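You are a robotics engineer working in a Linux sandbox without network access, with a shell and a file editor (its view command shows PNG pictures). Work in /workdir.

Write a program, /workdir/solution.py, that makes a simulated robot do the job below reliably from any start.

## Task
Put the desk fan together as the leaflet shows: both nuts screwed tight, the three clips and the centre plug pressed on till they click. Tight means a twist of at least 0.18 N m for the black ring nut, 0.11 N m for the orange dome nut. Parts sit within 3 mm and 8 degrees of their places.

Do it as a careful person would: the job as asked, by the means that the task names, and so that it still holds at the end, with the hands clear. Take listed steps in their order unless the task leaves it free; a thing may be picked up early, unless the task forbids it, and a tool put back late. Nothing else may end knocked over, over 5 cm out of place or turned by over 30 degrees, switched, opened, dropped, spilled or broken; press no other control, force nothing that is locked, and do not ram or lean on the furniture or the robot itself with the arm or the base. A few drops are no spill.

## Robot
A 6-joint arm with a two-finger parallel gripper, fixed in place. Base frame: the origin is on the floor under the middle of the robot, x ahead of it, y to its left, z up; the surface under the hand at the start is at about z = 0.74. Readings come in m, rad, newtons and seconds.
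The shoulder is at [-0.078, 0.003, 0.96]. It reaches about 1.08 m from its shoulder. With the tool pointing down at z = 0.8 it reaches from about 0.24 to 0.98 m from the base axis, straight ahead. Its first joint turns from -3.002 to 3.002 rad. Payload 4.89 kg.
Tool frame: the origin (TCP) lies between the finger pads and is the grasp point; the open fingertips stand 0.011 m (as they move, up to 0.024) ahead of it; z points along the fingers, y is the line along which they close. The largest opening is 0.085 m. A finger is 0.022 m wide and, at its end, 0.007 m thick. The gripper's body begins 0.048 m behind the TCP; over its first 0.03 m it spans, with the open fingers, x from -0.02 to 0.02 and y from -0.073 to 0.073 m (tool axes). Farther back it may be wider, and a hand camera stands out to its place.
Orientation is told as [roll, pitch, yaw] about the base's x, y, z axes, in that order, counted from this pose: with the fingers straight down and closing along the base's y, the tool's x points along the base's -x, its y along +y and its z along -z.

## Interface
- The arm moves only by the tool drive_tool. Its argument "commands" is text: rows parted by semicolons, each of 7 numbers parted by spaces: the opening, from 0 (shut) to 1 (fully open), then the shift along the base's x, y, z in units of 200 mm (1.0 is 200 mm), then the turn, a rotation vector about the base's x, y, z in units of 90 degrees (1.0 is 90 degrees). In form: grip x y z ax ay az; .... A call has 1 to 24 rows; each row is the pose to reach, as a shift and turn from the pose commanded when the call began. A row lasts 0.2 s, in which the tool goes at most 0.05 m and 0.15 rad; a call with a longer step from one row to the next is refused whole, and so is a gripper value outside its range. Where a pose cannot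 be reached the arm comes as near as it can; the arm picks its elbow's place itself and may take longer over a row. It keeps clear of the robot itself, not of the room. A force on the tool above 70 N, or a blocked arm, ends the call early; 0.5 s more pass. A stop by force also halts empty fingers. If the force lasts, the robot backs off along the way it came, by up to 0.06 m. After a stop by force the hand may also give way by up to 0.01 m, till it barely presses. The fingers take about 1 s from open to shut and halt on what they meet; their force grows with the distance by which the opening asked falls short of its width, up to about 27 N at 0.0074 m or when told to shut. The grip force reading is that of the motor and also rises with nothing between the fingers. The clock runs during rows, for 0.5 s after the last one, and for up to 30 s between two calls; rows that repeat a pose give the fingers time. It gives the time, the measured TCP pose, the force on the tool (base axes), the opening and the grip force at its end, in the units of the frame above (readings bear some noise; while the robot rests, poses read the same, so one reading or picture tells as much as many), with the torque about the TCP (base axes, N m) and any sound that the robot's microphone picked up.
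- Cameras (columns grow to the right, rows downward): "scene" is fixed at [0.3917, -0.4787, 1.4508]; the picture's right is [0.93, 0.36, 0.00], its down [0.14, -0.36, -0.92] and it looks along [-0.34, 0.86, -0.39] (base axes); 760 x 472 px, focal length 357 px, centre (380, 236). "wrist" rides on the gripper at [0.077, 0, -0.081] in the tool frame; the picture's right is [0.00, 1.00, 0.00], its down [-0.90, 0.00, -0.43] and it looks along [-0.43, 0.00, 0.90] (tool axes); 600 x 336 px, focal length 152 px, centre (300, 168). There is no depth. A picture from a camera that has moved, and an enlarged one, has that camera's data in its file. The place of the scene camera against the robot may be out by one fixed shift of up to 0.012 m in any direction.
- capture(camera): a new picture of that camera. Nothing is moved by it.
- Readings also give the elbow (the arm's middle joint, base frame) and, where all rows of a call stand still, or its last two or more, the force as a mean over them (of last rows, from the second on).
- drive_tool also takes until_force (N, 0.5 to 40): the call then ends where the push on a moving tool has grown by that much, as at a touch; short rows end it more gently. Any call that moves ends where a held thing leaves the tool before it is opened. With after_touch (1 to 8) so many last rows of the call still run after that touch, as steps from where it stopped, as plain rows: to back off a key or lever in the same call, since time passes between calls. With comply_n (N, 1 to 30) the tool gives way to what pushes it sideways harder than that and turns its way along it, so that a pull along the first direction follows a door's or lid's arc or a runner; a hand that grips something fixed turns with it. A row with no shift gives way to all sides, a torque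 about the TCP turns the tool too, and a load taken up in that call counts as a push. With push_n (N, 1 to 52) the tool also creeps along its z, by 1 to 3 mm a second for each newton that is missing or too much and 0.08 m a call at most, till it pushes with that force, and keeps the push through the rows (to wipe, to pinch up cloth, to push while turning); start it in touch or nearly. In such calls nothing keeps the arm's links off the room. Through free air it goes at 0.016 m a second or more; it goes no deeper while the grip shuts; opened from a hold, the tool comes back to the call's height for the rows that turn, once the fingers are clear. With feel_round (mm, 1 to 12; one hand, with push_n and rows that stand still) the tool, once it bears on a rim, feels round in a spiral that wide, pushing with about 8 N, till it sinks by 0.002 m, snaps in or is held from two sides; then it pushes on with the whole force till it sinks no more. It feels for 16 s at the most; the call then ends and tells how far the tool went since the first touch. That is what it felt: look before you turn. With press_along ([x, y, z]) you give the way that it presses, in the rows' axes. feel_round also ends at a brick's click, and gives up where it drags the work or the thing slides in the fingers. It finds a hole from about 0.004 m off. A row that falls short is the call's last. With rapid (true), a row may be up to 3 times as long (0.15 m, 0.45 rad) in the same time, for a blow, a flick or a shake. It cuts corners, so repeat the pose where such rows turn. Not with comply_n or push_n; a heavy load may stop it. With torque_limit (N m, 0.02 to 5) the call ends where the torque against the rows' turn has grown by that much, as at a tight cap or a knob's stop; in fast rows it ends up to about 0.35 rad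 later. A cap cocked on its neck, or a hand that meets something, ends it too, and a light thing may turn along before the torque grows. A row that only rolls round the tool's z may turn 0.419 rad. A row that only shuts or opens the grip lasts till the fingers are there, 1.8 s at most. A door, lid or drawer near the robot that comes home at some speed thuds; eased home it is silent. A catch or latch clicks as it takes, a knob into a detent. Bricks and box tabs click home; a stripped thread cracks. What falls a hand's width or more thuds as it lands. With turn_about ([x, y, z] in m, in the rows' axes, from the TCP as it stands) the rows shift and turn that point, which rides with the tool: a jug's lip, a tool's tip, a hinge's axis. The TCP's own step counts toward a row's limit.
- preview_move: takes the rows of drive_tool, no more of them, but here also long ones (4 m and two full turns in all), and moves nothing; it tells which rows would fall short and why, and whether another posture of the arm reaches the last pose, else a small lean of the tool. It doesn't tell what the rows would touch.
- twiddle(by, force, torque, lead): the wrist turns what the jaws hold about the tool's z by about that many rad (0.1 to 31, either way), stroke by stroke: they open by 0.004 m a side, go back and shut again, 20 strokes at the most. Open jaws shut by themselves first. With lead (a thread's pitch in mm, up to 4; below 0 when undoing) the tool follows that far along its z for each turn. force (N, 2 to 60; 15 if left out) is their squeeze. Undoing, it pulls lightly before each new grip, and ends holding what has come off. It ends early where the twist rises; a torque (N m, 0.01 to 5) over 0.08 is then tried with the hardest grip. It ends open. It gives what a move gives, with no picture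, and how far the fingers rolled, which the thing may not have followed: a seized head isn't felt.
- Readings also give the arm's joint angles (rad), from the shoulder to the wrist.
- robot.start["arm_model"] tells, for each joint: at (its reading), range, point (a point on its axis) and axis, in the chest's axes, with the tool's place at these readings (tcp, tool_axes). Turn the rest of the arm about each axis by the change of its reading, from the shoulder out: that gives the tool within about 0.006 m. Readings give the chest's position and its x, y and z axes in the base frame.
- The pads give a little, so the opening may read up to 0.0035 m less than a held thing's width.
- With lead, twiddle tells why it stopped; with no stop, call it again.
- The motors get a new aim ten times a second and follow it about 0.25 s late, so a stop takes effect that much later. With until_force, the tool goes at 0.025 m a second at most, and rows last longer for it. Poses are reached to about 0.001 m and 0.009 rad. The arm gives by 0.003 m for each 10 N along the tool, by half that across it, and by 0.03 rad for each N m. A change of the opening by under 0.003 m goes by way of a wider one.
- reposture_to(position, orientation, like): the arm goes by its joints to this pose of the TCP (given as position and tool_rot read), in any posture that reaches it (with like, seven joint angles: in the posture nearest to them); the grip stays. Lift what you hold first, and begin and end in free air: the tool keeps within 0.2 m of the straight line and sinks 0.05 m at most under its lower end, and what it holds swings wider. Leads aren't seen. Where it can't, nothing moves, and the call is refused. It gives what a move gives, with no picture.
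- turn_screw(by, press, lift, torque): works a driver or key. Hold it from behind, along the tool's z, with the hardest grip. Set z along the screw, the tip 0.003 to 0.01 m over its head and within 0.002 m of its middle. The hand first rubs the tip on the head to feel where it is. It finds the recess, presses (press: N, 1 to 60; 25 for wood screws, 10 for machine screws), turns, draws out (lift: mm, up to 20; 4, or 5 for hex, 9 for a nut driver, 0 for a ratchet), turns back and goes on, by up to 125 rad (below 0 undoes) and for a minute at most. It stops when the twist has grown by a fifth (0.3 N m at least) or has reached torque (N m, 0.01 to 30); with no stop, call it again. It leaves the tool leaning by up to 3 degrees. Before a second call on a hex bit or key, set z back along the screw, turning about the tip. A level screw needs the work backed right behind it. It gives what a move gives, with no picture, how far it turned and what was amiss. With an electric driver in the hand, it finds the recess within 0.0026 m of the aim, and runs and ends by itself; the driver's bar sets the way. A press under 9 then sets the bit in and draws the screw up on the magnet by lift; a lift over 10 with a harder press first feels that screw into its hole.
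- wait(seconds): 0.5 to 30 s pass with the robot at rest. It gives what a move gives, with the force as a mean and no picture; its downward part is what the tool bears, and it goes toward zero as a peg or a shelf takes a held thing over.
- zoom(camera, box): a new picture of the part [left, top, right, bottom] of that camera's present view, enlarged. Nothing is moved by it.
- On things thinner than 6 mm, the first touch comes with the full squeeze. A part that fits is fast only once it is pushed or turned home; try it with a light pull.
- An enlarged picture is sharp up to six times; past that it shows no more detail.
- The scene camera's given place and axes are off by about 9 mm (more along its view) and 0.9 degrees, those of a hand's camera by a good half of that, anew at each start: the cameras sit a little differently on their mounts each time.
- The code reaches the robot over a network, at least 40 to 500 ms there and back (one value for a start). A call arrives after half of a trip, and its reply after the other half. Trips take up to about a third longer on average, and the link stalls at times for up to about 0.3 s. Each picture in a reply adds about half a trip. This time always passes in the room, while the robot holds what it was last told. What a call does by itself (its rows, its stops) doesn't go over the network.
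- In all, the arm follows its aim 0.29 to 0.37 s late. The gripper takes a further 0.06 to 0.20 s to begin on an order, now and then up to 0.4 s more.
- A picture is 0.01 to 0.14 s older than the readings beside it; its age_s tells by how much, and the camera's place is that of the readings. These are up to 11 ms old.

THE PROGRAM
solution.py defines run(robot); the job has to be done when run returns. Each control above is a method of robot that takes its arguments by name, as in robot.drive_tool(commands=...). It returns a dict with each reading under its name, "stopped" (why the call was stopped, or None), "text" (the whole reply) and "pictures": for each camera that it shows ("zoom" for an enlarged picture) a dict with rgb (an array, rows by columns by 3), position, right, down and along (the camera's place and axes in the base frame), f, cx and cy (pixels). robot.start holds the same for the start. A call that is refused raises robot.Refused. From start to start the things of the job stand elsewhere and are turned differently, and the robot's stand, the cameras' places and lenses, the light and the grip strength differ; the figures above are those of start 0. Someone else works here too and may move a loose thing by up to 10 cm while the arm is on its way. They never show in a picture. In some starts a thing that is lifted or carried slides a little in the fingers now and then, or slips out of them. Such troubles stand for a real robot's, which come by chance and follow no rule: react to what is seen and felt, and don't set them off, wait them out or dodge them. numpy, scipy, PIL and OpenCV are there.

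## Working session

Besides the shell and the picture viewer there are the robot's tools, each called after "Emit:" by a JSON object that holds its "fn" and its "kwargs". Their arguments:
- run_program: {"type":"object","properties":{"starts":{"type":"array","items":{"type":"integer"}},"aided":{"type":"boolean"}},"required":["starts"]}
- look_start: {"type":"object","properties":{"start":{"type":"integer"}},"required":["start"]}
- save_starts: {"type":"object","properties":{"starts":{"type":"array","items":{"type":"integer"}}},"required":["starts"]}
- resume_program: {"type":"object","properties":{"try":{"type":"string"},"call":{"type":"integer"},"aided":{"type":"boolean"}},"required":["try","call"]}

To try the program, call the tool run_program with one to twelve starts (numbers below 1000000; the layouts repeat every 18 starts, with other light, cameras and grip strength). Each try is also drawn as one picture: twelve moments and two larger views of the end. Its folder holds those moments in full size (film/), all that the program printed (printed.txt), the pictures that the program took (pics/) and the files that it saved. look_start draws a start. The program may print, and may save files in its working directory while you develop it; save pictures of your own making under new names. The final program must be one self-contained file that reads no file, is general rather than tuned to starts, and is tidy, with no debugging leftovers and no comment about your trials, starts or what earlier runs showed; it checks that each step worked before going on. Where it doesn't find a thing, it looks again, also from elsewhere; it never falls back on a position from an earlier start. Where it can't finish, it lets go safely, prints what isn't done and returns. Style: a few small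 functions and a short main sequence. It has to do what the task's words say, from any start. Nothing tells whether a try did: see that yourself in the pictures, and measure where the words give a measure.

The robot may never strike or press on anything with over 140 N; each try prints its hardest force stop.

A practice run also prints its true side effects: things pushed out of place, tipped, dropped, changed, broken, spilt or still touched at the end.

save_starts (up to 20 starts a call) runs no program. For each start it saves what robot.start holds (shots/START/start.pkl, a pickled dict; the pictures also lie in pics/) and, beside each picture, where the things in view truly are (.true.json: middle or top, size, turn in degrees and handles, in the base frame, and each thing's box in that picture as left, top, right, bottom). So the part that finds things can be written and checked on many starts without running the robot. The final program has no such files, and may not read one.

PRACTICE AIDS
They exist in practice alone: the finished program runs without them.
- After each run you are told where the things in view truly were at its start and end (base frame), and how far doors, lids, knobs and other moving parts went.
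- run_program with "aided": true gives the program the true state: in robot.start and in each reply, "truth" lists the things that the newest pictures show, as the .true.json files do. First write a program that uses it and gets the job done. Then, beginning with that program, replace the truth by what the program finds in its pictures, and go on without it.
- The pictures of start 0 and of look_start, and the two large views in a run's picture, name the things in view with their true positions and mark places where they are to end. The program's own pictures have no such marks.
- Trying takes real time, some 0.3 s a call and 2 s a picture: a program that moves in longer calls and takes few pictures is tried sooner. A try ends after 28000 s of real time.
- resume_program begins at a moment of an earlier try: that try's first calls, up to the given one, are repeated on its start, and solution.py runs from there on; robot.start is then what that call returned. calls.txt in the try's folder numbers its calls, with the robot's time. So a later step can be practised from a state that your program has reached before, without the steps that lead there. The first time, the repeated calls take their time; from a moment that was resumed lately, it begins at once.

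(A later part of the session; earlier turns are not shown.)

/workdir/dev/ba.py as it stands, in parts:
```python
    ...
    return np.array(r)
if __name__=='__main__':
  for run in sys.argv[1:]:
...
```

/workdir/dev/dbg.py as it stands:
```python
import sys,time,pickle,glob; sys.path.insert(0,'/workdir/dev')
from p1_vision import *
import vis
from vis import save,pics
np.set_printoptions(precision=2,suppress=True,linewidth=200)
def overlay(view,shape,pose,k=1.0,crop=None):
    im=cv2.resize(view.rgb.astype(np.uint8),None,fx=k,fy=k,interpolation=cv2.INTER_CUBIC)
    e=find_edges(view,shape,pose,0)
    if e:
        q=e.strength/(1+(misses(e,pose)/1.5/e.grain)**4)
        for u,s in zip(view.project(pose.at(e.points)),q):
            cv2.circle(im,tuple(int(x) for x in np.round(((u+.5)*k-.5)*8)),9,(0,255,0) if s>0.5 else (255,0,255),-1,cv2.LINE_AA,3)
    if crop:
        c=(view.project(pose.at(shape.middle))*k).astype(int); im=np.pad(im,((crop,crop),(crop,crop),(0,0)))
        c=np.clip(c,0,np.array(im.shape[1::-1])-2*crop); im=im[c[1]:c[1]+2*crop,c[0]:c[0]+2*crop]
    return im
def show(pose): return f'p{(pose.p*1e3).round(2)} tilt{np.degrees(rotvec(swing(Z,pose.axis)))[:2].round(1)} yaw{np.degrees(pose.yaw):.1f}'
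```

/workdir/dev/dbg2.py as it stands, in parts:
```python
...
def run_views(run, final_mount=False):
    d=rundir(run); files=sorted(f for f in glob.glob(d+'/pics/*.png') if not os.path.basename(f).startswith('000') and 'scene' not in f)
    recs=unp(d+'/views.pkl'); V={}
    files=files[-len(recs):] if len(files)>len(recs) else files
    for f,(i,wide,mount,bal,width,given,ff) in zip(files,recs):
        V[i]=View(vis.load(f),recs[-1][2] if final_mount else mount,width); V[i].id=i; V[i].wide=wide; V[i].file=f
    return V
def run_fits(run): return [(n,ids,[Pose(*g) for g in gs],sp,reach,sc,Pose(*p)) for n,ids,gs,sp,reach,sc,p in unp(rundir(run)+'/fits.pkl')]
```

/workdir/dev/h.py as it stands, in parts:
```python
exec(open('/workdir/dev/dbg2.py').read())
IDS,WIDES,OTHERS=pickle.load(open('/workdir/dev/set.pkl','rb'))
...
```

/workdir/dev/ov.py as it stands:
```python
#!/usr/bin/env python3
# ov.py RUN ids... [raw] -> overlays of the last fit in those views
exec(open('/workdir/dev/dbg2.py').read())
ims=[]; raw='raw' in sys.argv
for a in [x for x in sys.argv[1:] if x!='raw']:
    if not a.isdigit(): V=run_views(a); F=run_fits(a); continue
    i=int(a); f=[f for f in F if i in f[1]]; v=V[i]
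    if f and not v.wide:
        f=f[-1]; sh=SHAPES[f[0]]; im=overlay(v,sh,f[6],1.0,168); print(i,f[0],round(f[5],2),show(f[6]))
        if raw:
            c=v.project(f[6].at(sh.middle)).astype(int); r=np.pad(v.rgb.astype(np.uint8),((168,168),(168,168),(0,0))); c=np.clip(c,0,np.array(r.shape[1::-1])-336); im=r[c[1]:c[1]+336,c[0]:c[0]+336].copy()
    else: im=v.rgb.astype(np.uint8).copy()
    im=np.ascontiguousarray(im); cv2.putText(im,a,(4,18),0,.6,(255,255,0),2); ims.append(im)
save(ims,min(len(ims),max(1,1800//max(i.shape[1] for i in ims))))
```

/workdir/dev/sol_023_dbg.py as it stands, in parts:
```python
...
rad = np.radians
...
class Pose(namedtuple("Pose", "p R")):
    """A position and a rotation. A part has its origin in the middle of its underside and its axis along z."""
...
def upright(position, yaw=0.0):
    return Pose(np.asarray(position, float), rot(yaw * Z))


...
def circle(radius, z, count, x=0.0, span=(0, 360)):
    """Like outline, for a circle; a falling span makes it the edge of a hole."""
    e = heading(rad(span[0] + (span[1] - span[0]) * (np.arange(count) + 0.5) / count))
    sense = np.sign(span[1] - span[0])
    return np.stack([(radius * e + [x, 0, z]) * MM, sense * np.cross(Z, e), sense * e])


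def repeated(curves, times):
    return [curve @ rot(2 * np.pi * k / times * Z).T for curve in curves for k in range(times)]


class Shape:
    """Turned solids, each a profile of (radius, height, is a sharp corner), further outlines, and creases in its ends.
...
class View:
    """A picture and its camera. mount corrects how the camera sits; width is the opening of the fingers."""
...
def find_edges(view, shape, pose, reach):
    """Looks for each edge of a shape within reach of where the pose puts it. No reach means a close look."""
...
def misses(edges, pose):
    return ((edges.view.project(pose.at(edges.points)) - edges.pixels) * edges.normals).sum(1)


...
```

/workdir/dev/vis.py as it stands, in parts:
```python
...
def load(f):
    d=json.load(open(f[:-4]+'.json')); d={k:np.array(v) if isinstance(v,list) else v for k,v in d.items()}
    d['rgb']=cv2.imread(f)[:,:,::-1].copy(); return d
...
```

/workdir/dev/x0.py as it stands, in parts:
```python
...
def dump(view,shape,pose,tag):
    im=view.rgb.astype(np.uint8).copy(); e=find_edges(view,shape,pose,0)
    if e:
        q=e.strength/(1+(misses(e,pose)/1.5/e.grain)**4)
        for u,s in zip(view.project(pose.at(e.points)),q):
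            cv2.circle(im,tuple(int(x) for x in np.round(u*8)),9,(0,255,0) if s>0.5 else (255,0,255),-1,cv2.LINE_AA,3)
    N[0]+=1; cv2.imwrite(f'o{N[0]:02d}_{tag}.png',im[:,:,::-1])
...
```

View /workdir/runs/024_start98/film.png

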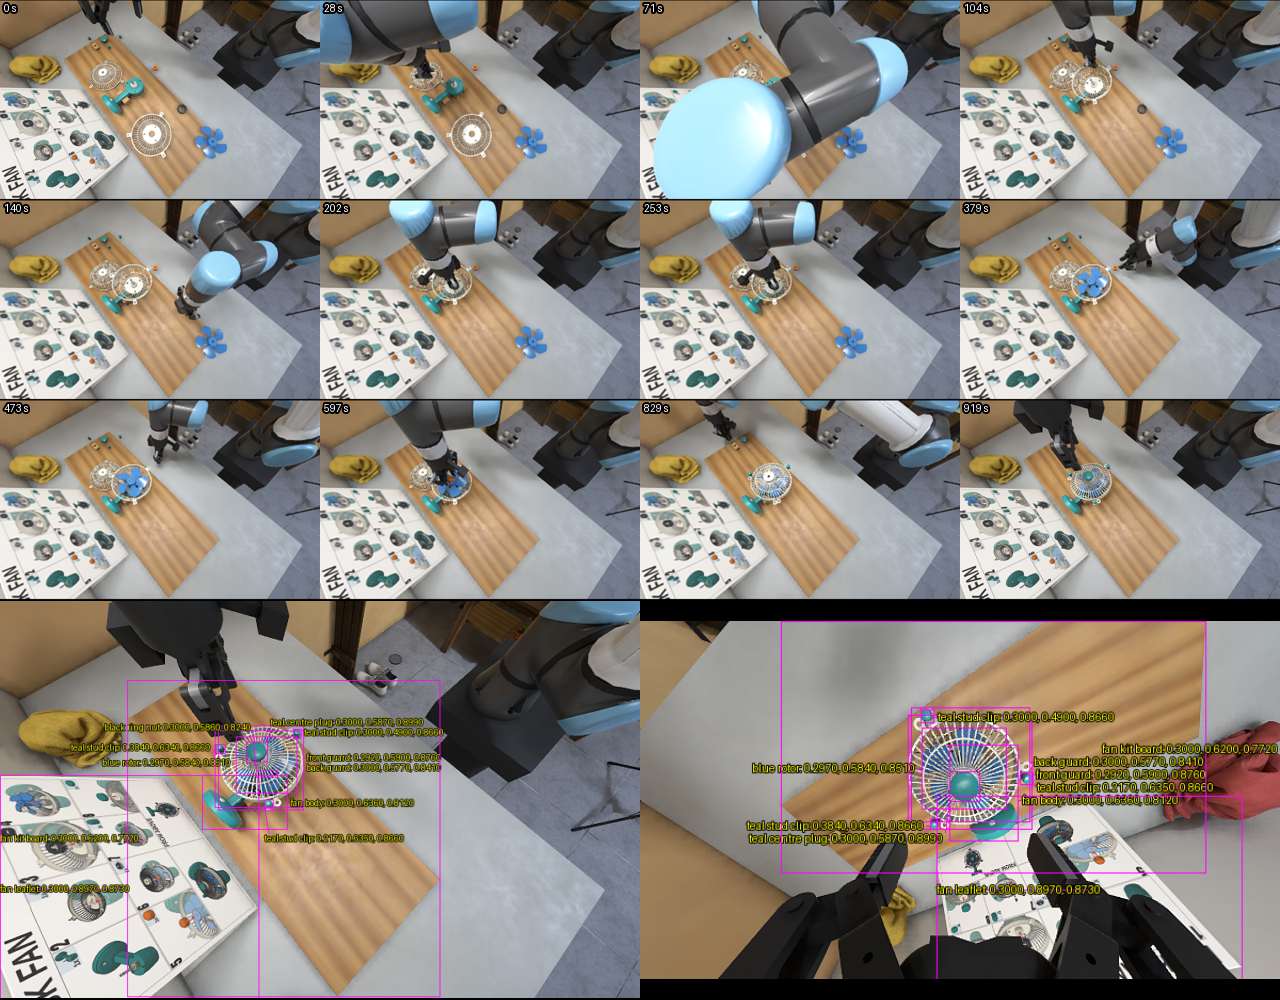

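```bash
cd /workdir; awk '$1>=600 && $1<=670' runs/024_start98/log.txt | grep -v -E "> check_grip|> plan_gr|> let_go|spots" | cut -c1-170 | head -40; python3 dev/ov.py 024_start98 80 81 82 83 84 85 86 87
```

```text
  602    fit back guard [78] 0.59 p[300.7 586.4 813.6] tilt[ 0.  -0.1] yaw150.0  0.1s
  602   > put_on front guard False
  602    > locate front guard False
  616     fit front guard [80, 81] 0.78 p[475.5 655.4 751.8] tilt[ 0.2 -0.1] yaw87.3 [79.9 78. ] 2.8s
  616     fit front guard [80, 81] 0.75 p[475.5 655.4 751.8] tilt[ 0.2 -0.1] yaw87.4 [77.5 74.9] 0.7s
  616     fit front guard [80, 81] 0.77 p[475.5 655.4 751.8] tilt[ 0.2 -0.1] yaw87.4 [76.6 77.2] 3.0s
  616     fit front guard [80, 81] 0.68 p[475.5 655.4 751.9] tilt[ 0.1 -0.1] yaw80.8 [67.8 68. ] 2.1s
  616     fit front guard [80, 81] 0.76 p[475.5 655.4 751.8] tilt[ 0.2 -0.1] yaw87.4 [79.9 76. ] 0.3s
  616    < locate (p[475.5 655.4 751.8] tilt[ 0.2 -0.1] yaw87.4, ())
  616    > pick front guard p[475.5 655.4 751.8] tilt[ 0.2 -0.1] yaw87.4
  616     < plan_grasp p[475.3 655.2 809.4] lean[ 0. -0.] yaw53 0.05500000000000001 skew 0
  635     fit front guard [80, 81, 82] 0.75 p[475.5 655.3 751.8] tilt[ 0.2 -0.1] yaw87.4 [79.3 75.9 75. ] 0.3s
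  642      fit front guard [83] 0.69 p[475.5 655.3 751.9] tilt[0. 0.] yaw87.5  0.5s
  642     < check_grip True w 0.0416 [ 1.2  0.  57.8] skew -0.6
  646    < pick True
  646    > insert
  650      fit front guard [84] 0.42 p[300.7 587.7 892.2] tilt[0.7 0.5] yaw149.8  0.5s
  650     < check_grip True w 0.0394 [-0.6  0.2 58.1] skew 0.8
  660     ! p[299.8 586.3 911.8] lean[-1. -1.] yaw115 w 0.0394 stopped in row 11: the force on the tool changed by as much as was asked; the commanded pose now lies on th
  660      fit front guard [85] 0.42 p[300.2 586.7 853.2] tilt[-0.2 -0.2] yaw150.4  0.5s
  660     < check_grip True w 0.0394 [-0.4  0.2 58.7] skew 0.2
  660    < insert True
  664   < put_on True
  664   > confirm front guard
  666    fit front guard [86] 0.62 p[300.4 586.7 854. ] tilt[ 0.2 -0.4] yaw150.5  0.1s
  666   < confirm True
  666  > mount clip
  666   > line_up clip
  669    fit front guard [87] 0.66 p[300.4 586.8 853.9] tilt[ 0.1 -0.1] yaw150.2  0.1s
  669   > put_on clip False
  669    > locate clip False
80 front guard 0.75 p[475.54 655.34 751.82] tilt[ 0.2 -0.1] yaw87.4
81 front guard 0.75 p[475.54 655.34 751.82] tilt[ 0.2 -0.1] yaw87.4
82 front guard 0.75 p[475.54 655.34 751.82] tilt[ 0.2 -0.1] yaw87.4
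83 front guard 0.69 p[475.54 655.3  751.91] tilt[0. 0.] yaw87.5
84 front guard 0.42 p[300.75 587.7  892.25] tilt[0.7 0.5] yaw149.8
85 front guard 0.42 p[300.19 586.67 853.24] tilt[-0.2 -0.2] yaw150.4
86 front guard 0.62 p[300.4  586.72 853.97] tilt[ 0.2 -0.4] yaw150.5
87 front guard 0.66 p[300.42 586.78 853.93] tilt[ 0.1 -0.1] yaw150.2
```

View /tmp/m.png

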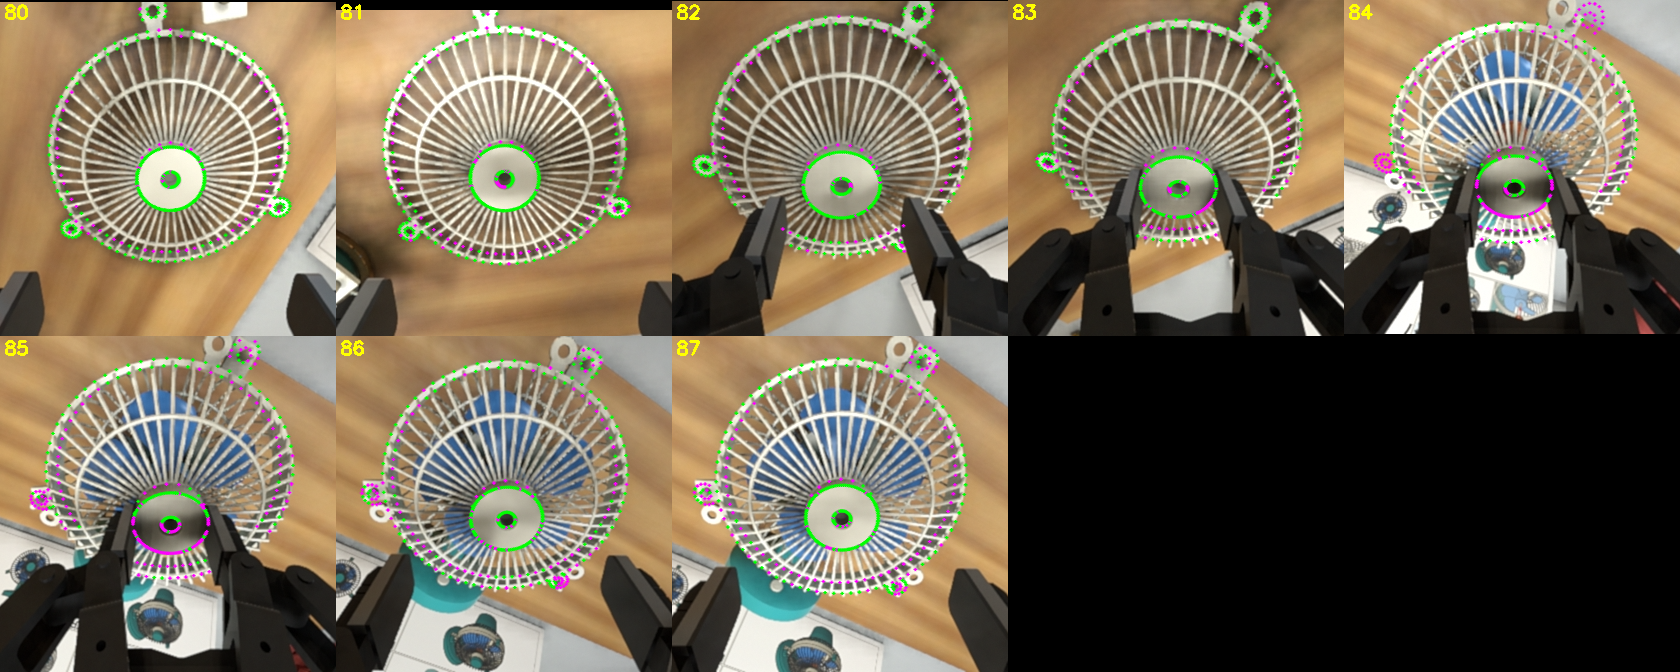

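```bash
cd /workdir; cat > /tmp/a.py <<'E'
exec(open('/workdir/dev/dbg2.py').read())
D=[]
for d in sorted(glob.glob('/workdir/runs/02[34]*')+glob.glob('/workdir/runs/018*')):
    run=d[14:]; F=[f for f in run_fits(run) if f[0]=='front guard' and len(f[1])==1 and f[5]>.3]
    if not F: continue
    V=run_views(run)
    for f in F[:6]:
        v=V[f[1][0]]; v.rgb=v.rgb.astype(np.uint8); D.append((run,v.id,v.__dict__|{'given':tuple(v.given),'tool':tuple(v.tool),'camera':tuple(v.camera)},tuple(f[6]),f[5]))
pickle.dump(D,open('/workdir/dev/fgroll.pkl','wb')); print(len(D))
E
python3 /tmp/a.py; cat > /tmp/b.py <<'E'
exec(open('/workdir/dev/dbg2.py').read())
D=pickle.load(open('/workdir/dev/fgroll.pkl','rb'))
def mkv(d):
    v=View.__new__(View); v.__dict__=dict(d); v.given,v.tool,v.camera=Pose(*v.given),Pose(*v.tool),Pose(*v.camera); v.rgb=v.rgb.astype(np.float32); v.maps={}; return v
EY=Shape("white",105,4,curves=repeated([circle(8, 4, 24, 96.5, (-130, 130)), circle(3.6, 4, 16, 96.5, (360, 0))], 3))
T=np.arange(-60,60,1.)
def scan(v,p):
    out=[]
    for t in T:
        q=p@upright(0*Z,rad(t)); e=find_edges(v,EY,q,0)
        out.append(0 if e is None else ((e.strength/(1+(misses(e,q)/1.5/e.grain)**4))-0.3).sum())
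    return np.array(out)
if __name__=='__main__':
  for run,i,d,p,sc in D:
    v=mkv(d); p=Pose(*p); s=scan(v,p); k=s.argmax(); far=np.abs(T-T[k])>4
    if abs(T[k])>1.5 or s[k]-s[far].max()<8: print(run,i,'w%.0f'%(v.width*1e3),'%.2f'%sc,'best',T[k],s[k].round(),'next',T[far][s[far].argmax()],s[far].max().round(),'at0',s[58:63].max().round())
E
time python3 /tmp/b.py
```

```text
192
018_start63 119 w85 0.38 best 0.0 1.0 next 7.0 -2.0 at0 1.0
018_start64 93 w43 0.53 best 7.0 9.0 next 13.0 -4.0 at0 -5.0
024_start98 84 w39 0.42 best 10.0 33.0 next 17.0 -0.0 at0 -19.0
024_start98 85 w39 0.42 best 10.0 34.0 next 0.0 1.0 at0 1.0
024_start98 86 w85 0.62 best 10.0 37.0 next 0.0 12.0 at0 12.0
024_start98 87 w85 0.66 best 10.0 61.0 next 0.0 19.0 at0 19.0
024_start98 97 w85 0.62 best 11.0 56.0 next 0.0 1.0 at0 1.0
real	0m55.715s
user	0m52.832s
sys	0m2.593s
```

```bash
cd /workdir; awk '$1>=784' runs/024_start99/log.txt | grep -E "< plan_grasp p|< locate|stopped in|< pick|screw|confirm|put_aside|< insert|set_down|fit dome nut \[[0-9]+\]" | sed 's/stops so far: 1, the hardest at 76 N//' | cut -c1-150 | head -80; python3 dev/ov.py 024_start99 73 76 83 92 raw
```

```text
  784     ! p[536.  606.  784.3] lean[30. 51.] yaw-30 w 0.0343  / stopped in row 3: the force on the tool changed by as much as was asked; the command
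  787    < pick False
  854    < locate (p[505.7 621.5 751.8] tilt[-0.  0.] yaw-10.5, ())
  854     < plan_grasp p[517.5 623.6 777.7] lean[-4. 24.] yaw10 0.035 skew 24
  891     ! p[537.7 624.2 822.6] lean[-6. 24.] yaw10 w 0.035  / stopped in row 2: the force on the tool changed by as much as was asked; the commanded
  893    < pick False
  942    < locate (p[505.4 621.3 751.5] tilt[0. 0.] yaw13.5, ())
  942     < plan_grasp p[520.  616.  775.5] lean[21. 56.] yaw-20 0.04 skew 60
  986     ! p[529.1 611.3 785.6] lean[21. 56.] yaw-20 w 0.0393  / stopped in row 3: the force on the tool changed by as much as was asked; the command
  990    < pick False
 1054    < locate (p[505.5 621.2 751.8] tilt[0. 0.] yaw-0.3, ())
 1054     < plan_grasp p[520.1 615.9 775.8] lean[21. 56.] yaw-20 0.04 skew 60
 1099     ! p[528.7 610.  784.7] lean[21. 55.] yaw-20 w 0.0393  / stopped in row 3: the force on the tool changed by as much as was asked; the command
 1102    < pick False
 1168    < locate (p[505.6 621.5 751.9] tilt[-0.  0.] yaw-1.1, ())
 1168     < plan_grasp p[520.1 624.  776.6] lean[-4. 24.] yaw190 0.04 skew -24
 1213      fit dome nut [127] 0.65 p[506.3 621.4 752.4] tilt[0. 0.] yaw-1.4  0.3s
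 1213      fit dome nut [127] 0.68 p[506.  621.3 752.2] tilt[0. 0.] yaw-1.5  0.1s
 1216    < pick True
 1226      fit dome nut [128] 0.76 p[448.1 532.4 885.9] tilt[0. 0.] yaw-150.4  0.4s
 1226      fit dome nut [128] 0.72 p[448.5 532.8 885.5] tilt[0. 0.] yaw-150.4  0.1s
 1232     ! p[439.  522.5 899.3] lean[ 15. -18.] yaw42 w 0.0265  / stopped in row 7: the force on the tool changed by as much as was asked; the comman
 1232      fit dome nut [129] 0.69 p[456.2 537.  869.9] tilt[0. 0.] yaw-150.4  0.4s
 1232      fit dome nut [129] 0.67 p[450.4 531.9 872.8] tilt[0. 0.] yaw-150.2  0.1s
 1236      fit dome nut [130] 0.65 p[450.7 531.8 881.4] tilt[0. 0.] yaw-150.8  0.3s
 1236      fit dome nut [130] 0.65 p[450.9 531.9 881.2] tilt[0. 0.] yaw-150.7  0.1s
 1240     ! p[437.6 523.8 899.5] lean[ 15. -18.] yaw41 w 0.0265  / stopped in row 9: the force on the tool changed by as much as was asked; the comman
 1240      fit dome nut [131] 0.72 p[454.3 538.6 869.8] tilt[0. 0.] yaw-150.3  0.4s
 1240      fit dome nut [131] 0.64 p[448.8 533.6 872.7] tilt[0. 0.] yaw-150.0  0.1s
 1244      fit dome nut [132] 0.75 p[449.5 532.5 881.1] tilt[0. 0.] yaw-151.2  0.3s
 1244      fit dome nut [132] 0.66 p[449.6 532.5 881. ] tilt[0. 0.] yaw-151.1  0.1s
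 1248     ! p[438.4 522.4 899.1] lean[ 16. -18.] yaw41 w 0.0265  / stopped in row 10: the force on the tool changed by as much as was asked; the comma
 1248      fit dome nut [133] 0.75 p[449.5 531.9 873.1] tilt[0. 0.] yaw-150.4  0.4s
 1248      fit dome nut [133] 0.69 p[449.6 532.1 873. ] tilt[0. 0.] yaw-150.7  0.1s
 1252    < insert False
 1252    > set_down
 1261     ! p[225.2 537.5 778.4] lean[-13. -20.] yaw-33 w 0.0265  / stopped in row 10: the force on the tool changed by as much as was asked; the comm
 1264    < set_down True
 1277    < locate (p[238.3 529.1 751.3] tilt[-0.  0.] yaw-2.0, ())
 1277     < plan_grasp p[238.3 529.1 778. ] lean[-0.  0.] yaw60 0.04 skew 0
 1296      fit dome nut [138] 0.67 p[238.6 529.1 750.9] tilt[0. 0.] yaw-2.7  0.4s
 1296      fit dome nut [138] 0.73 p[238.6 528.9 751.2] tilt[0. 0.] yaw-2.7  0.1s
 1300    < pick True
 1304      fit dome nut [139] 0.61 p[451.5 531.5 882.3] tilt[0. 0.] yaw-20.3  0.4s
 1304      fit dome nut [139] 0.62 p[451.2 531.3 883. ] tilt[0. 0.] yaw-20.4  0.1s
 1312     ! p[447.4 531.5 897.7] lean[ 0. -0.] yaw42 w 0.0256  / stopped in row 7: the force on the tool changed by as much as was asked; the commande
 1312      fit dome nut [140] 0.66 p[448.4 531.4 870.3] tilt[0. 0.] yaw-20.3  0.3s
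 1312      fit dome nut [140] 0.68 p[448.3 531.2 870.8] tilt[0. 0.] yaw-20.3  0.1s
 1314     ! p[447.9 531.6 897.8] lean[0. 0.] yaw42 w 0.0261  / stopped in row 2: the force on the tool changed by as much as was asked; the commanded 
 1315    < insert True
 1318   > screw dome nut
 1320    fit dome nut [141] 0.78 p[447.5 531.2 870.9] tilt[-0.1  1.4] yaw0.0  0.1s
 1333    fit dome nut [142] 0.84 p[447.1 531.  870.2] tilt[-0.3  1.4] yaw0.0  0.1s
 1346    fit dome nut [143] 0.84 p[447.5 531.  869.2] tilt[-0.5 -0.6] yaw-0.0  0.1s
 1357    fit dome nut [144] 0.83 p[445.9 530.7 867.9] tilt[-0.1  1.8] yaw0.0  0.1s
 1369    fit dome nut [145] 0.83 p[445.9 529.9 867.1] tilt[-0.1 -0.6] yaw0.0  0.1s
 1381    fit dome nut [146] 0.76 p[445.6 530.2 866. ] tilt[0.4 0.4] yaw-0.0  0.1s
 1391    fit dome nut [147] 0.76 p[445.7 530.3 864.9] tilt[0.6 0.7] yaw-0.0  0.1s
 1401    ! p[446.  530.3 889.6] lean[ 0. -0.] yaw-96 w 0.0265  / stopped in row 14: the torque grew by the amount asked; the commanded pose is now the
 1403    fit dome nut [148] 0.75 p[445.9 530.3 863.9] tilt[0.1 0. ] yaw-0.0  0.1s
 1418   < screw True
 1418   > confirm dome nut
 1421    fit dome nut [149] 0.69 p[446.2 530.1 862.3] tilt[-1.3  0.8] yaw89.6  0.1s
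 1430   < confirm False
 1440    < locate (p[445.5 529.9 863.3] tilt[-0.  0.] yaw5.0, ())
 1440     < plan_grasp p[445.5 529.9 892.5] lean[-0.  0.] yaw40 0.04 skew -0
 1479      fit dome nut [156] 0.71 p[446.1 530.  863.2] tilt[0. 0.] yaw4.1  0.3s
 1479      fit dome nut [156] 0.65 p[446.  529.9 863.4] tilt[0. 0.] yaw4.1  0.1s
 1481     ! p[445.9 530.1 892.9] lean[0. 0.] yaw40 w 0.0264  / stopped in row 3: the force on the tool changed by as much as was asked; the commanded 
 1483    < pick False
 1508    < locate (p[445.6 529.8 863.5] tilt[-0.  0.] yaw-3.3, ())
 1508     < plan_grasp p[445.6 529.8 892.7] lean[-0.  0.] yaw80 0.04 skew -0
 1546      fit dome nut [163] 0.68 p[445.9 531.1 862.1] tilt[0. 0.] yaw-4.7  0.3s
 1546      fit dome nut [163] 0.62 p[445.8 530.4 863.1] tilt[0. 0.] yaw-4.7  0.1s
 1548     ! p[445.7 530.1 893.3] lean[ 0. -0.] yaw80 w 0.0274  / stopped in row 3: the force on the tool changed by as much as was asked; the commande
 1551    < pick False
 1562    < locate (p[446.  530.2 863.2] tilt[-0.  0.] yaw7.6, ())
 1562     < plan_grasp p[446.  530.2 892.5] lean[-0.  0.] yaw-100 0.04 skew -0
 1602      fit dome nut [168] 0.64 p[445.2 529.3 862.6] tilt[0. 0.] yaw7.3  0.4s
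 1602      fit dome nut [168] 0.65 p[445.3 530.1 863.8] tilt[0. 0.] yaw7.3  0.1s
76 dome nut 0.68 p[508.   624.55 751.5 ] tilt[0.  0.4] yaw1.1
83 dome nut 0.64 p[505.61 621.22 751.48] tilt[-0.3 -0.9] yaw14.9
92 dome nut 0.71 p[505.74 621.26 751.54] tilt[-0.4 -1.1] yaw-7.0
```

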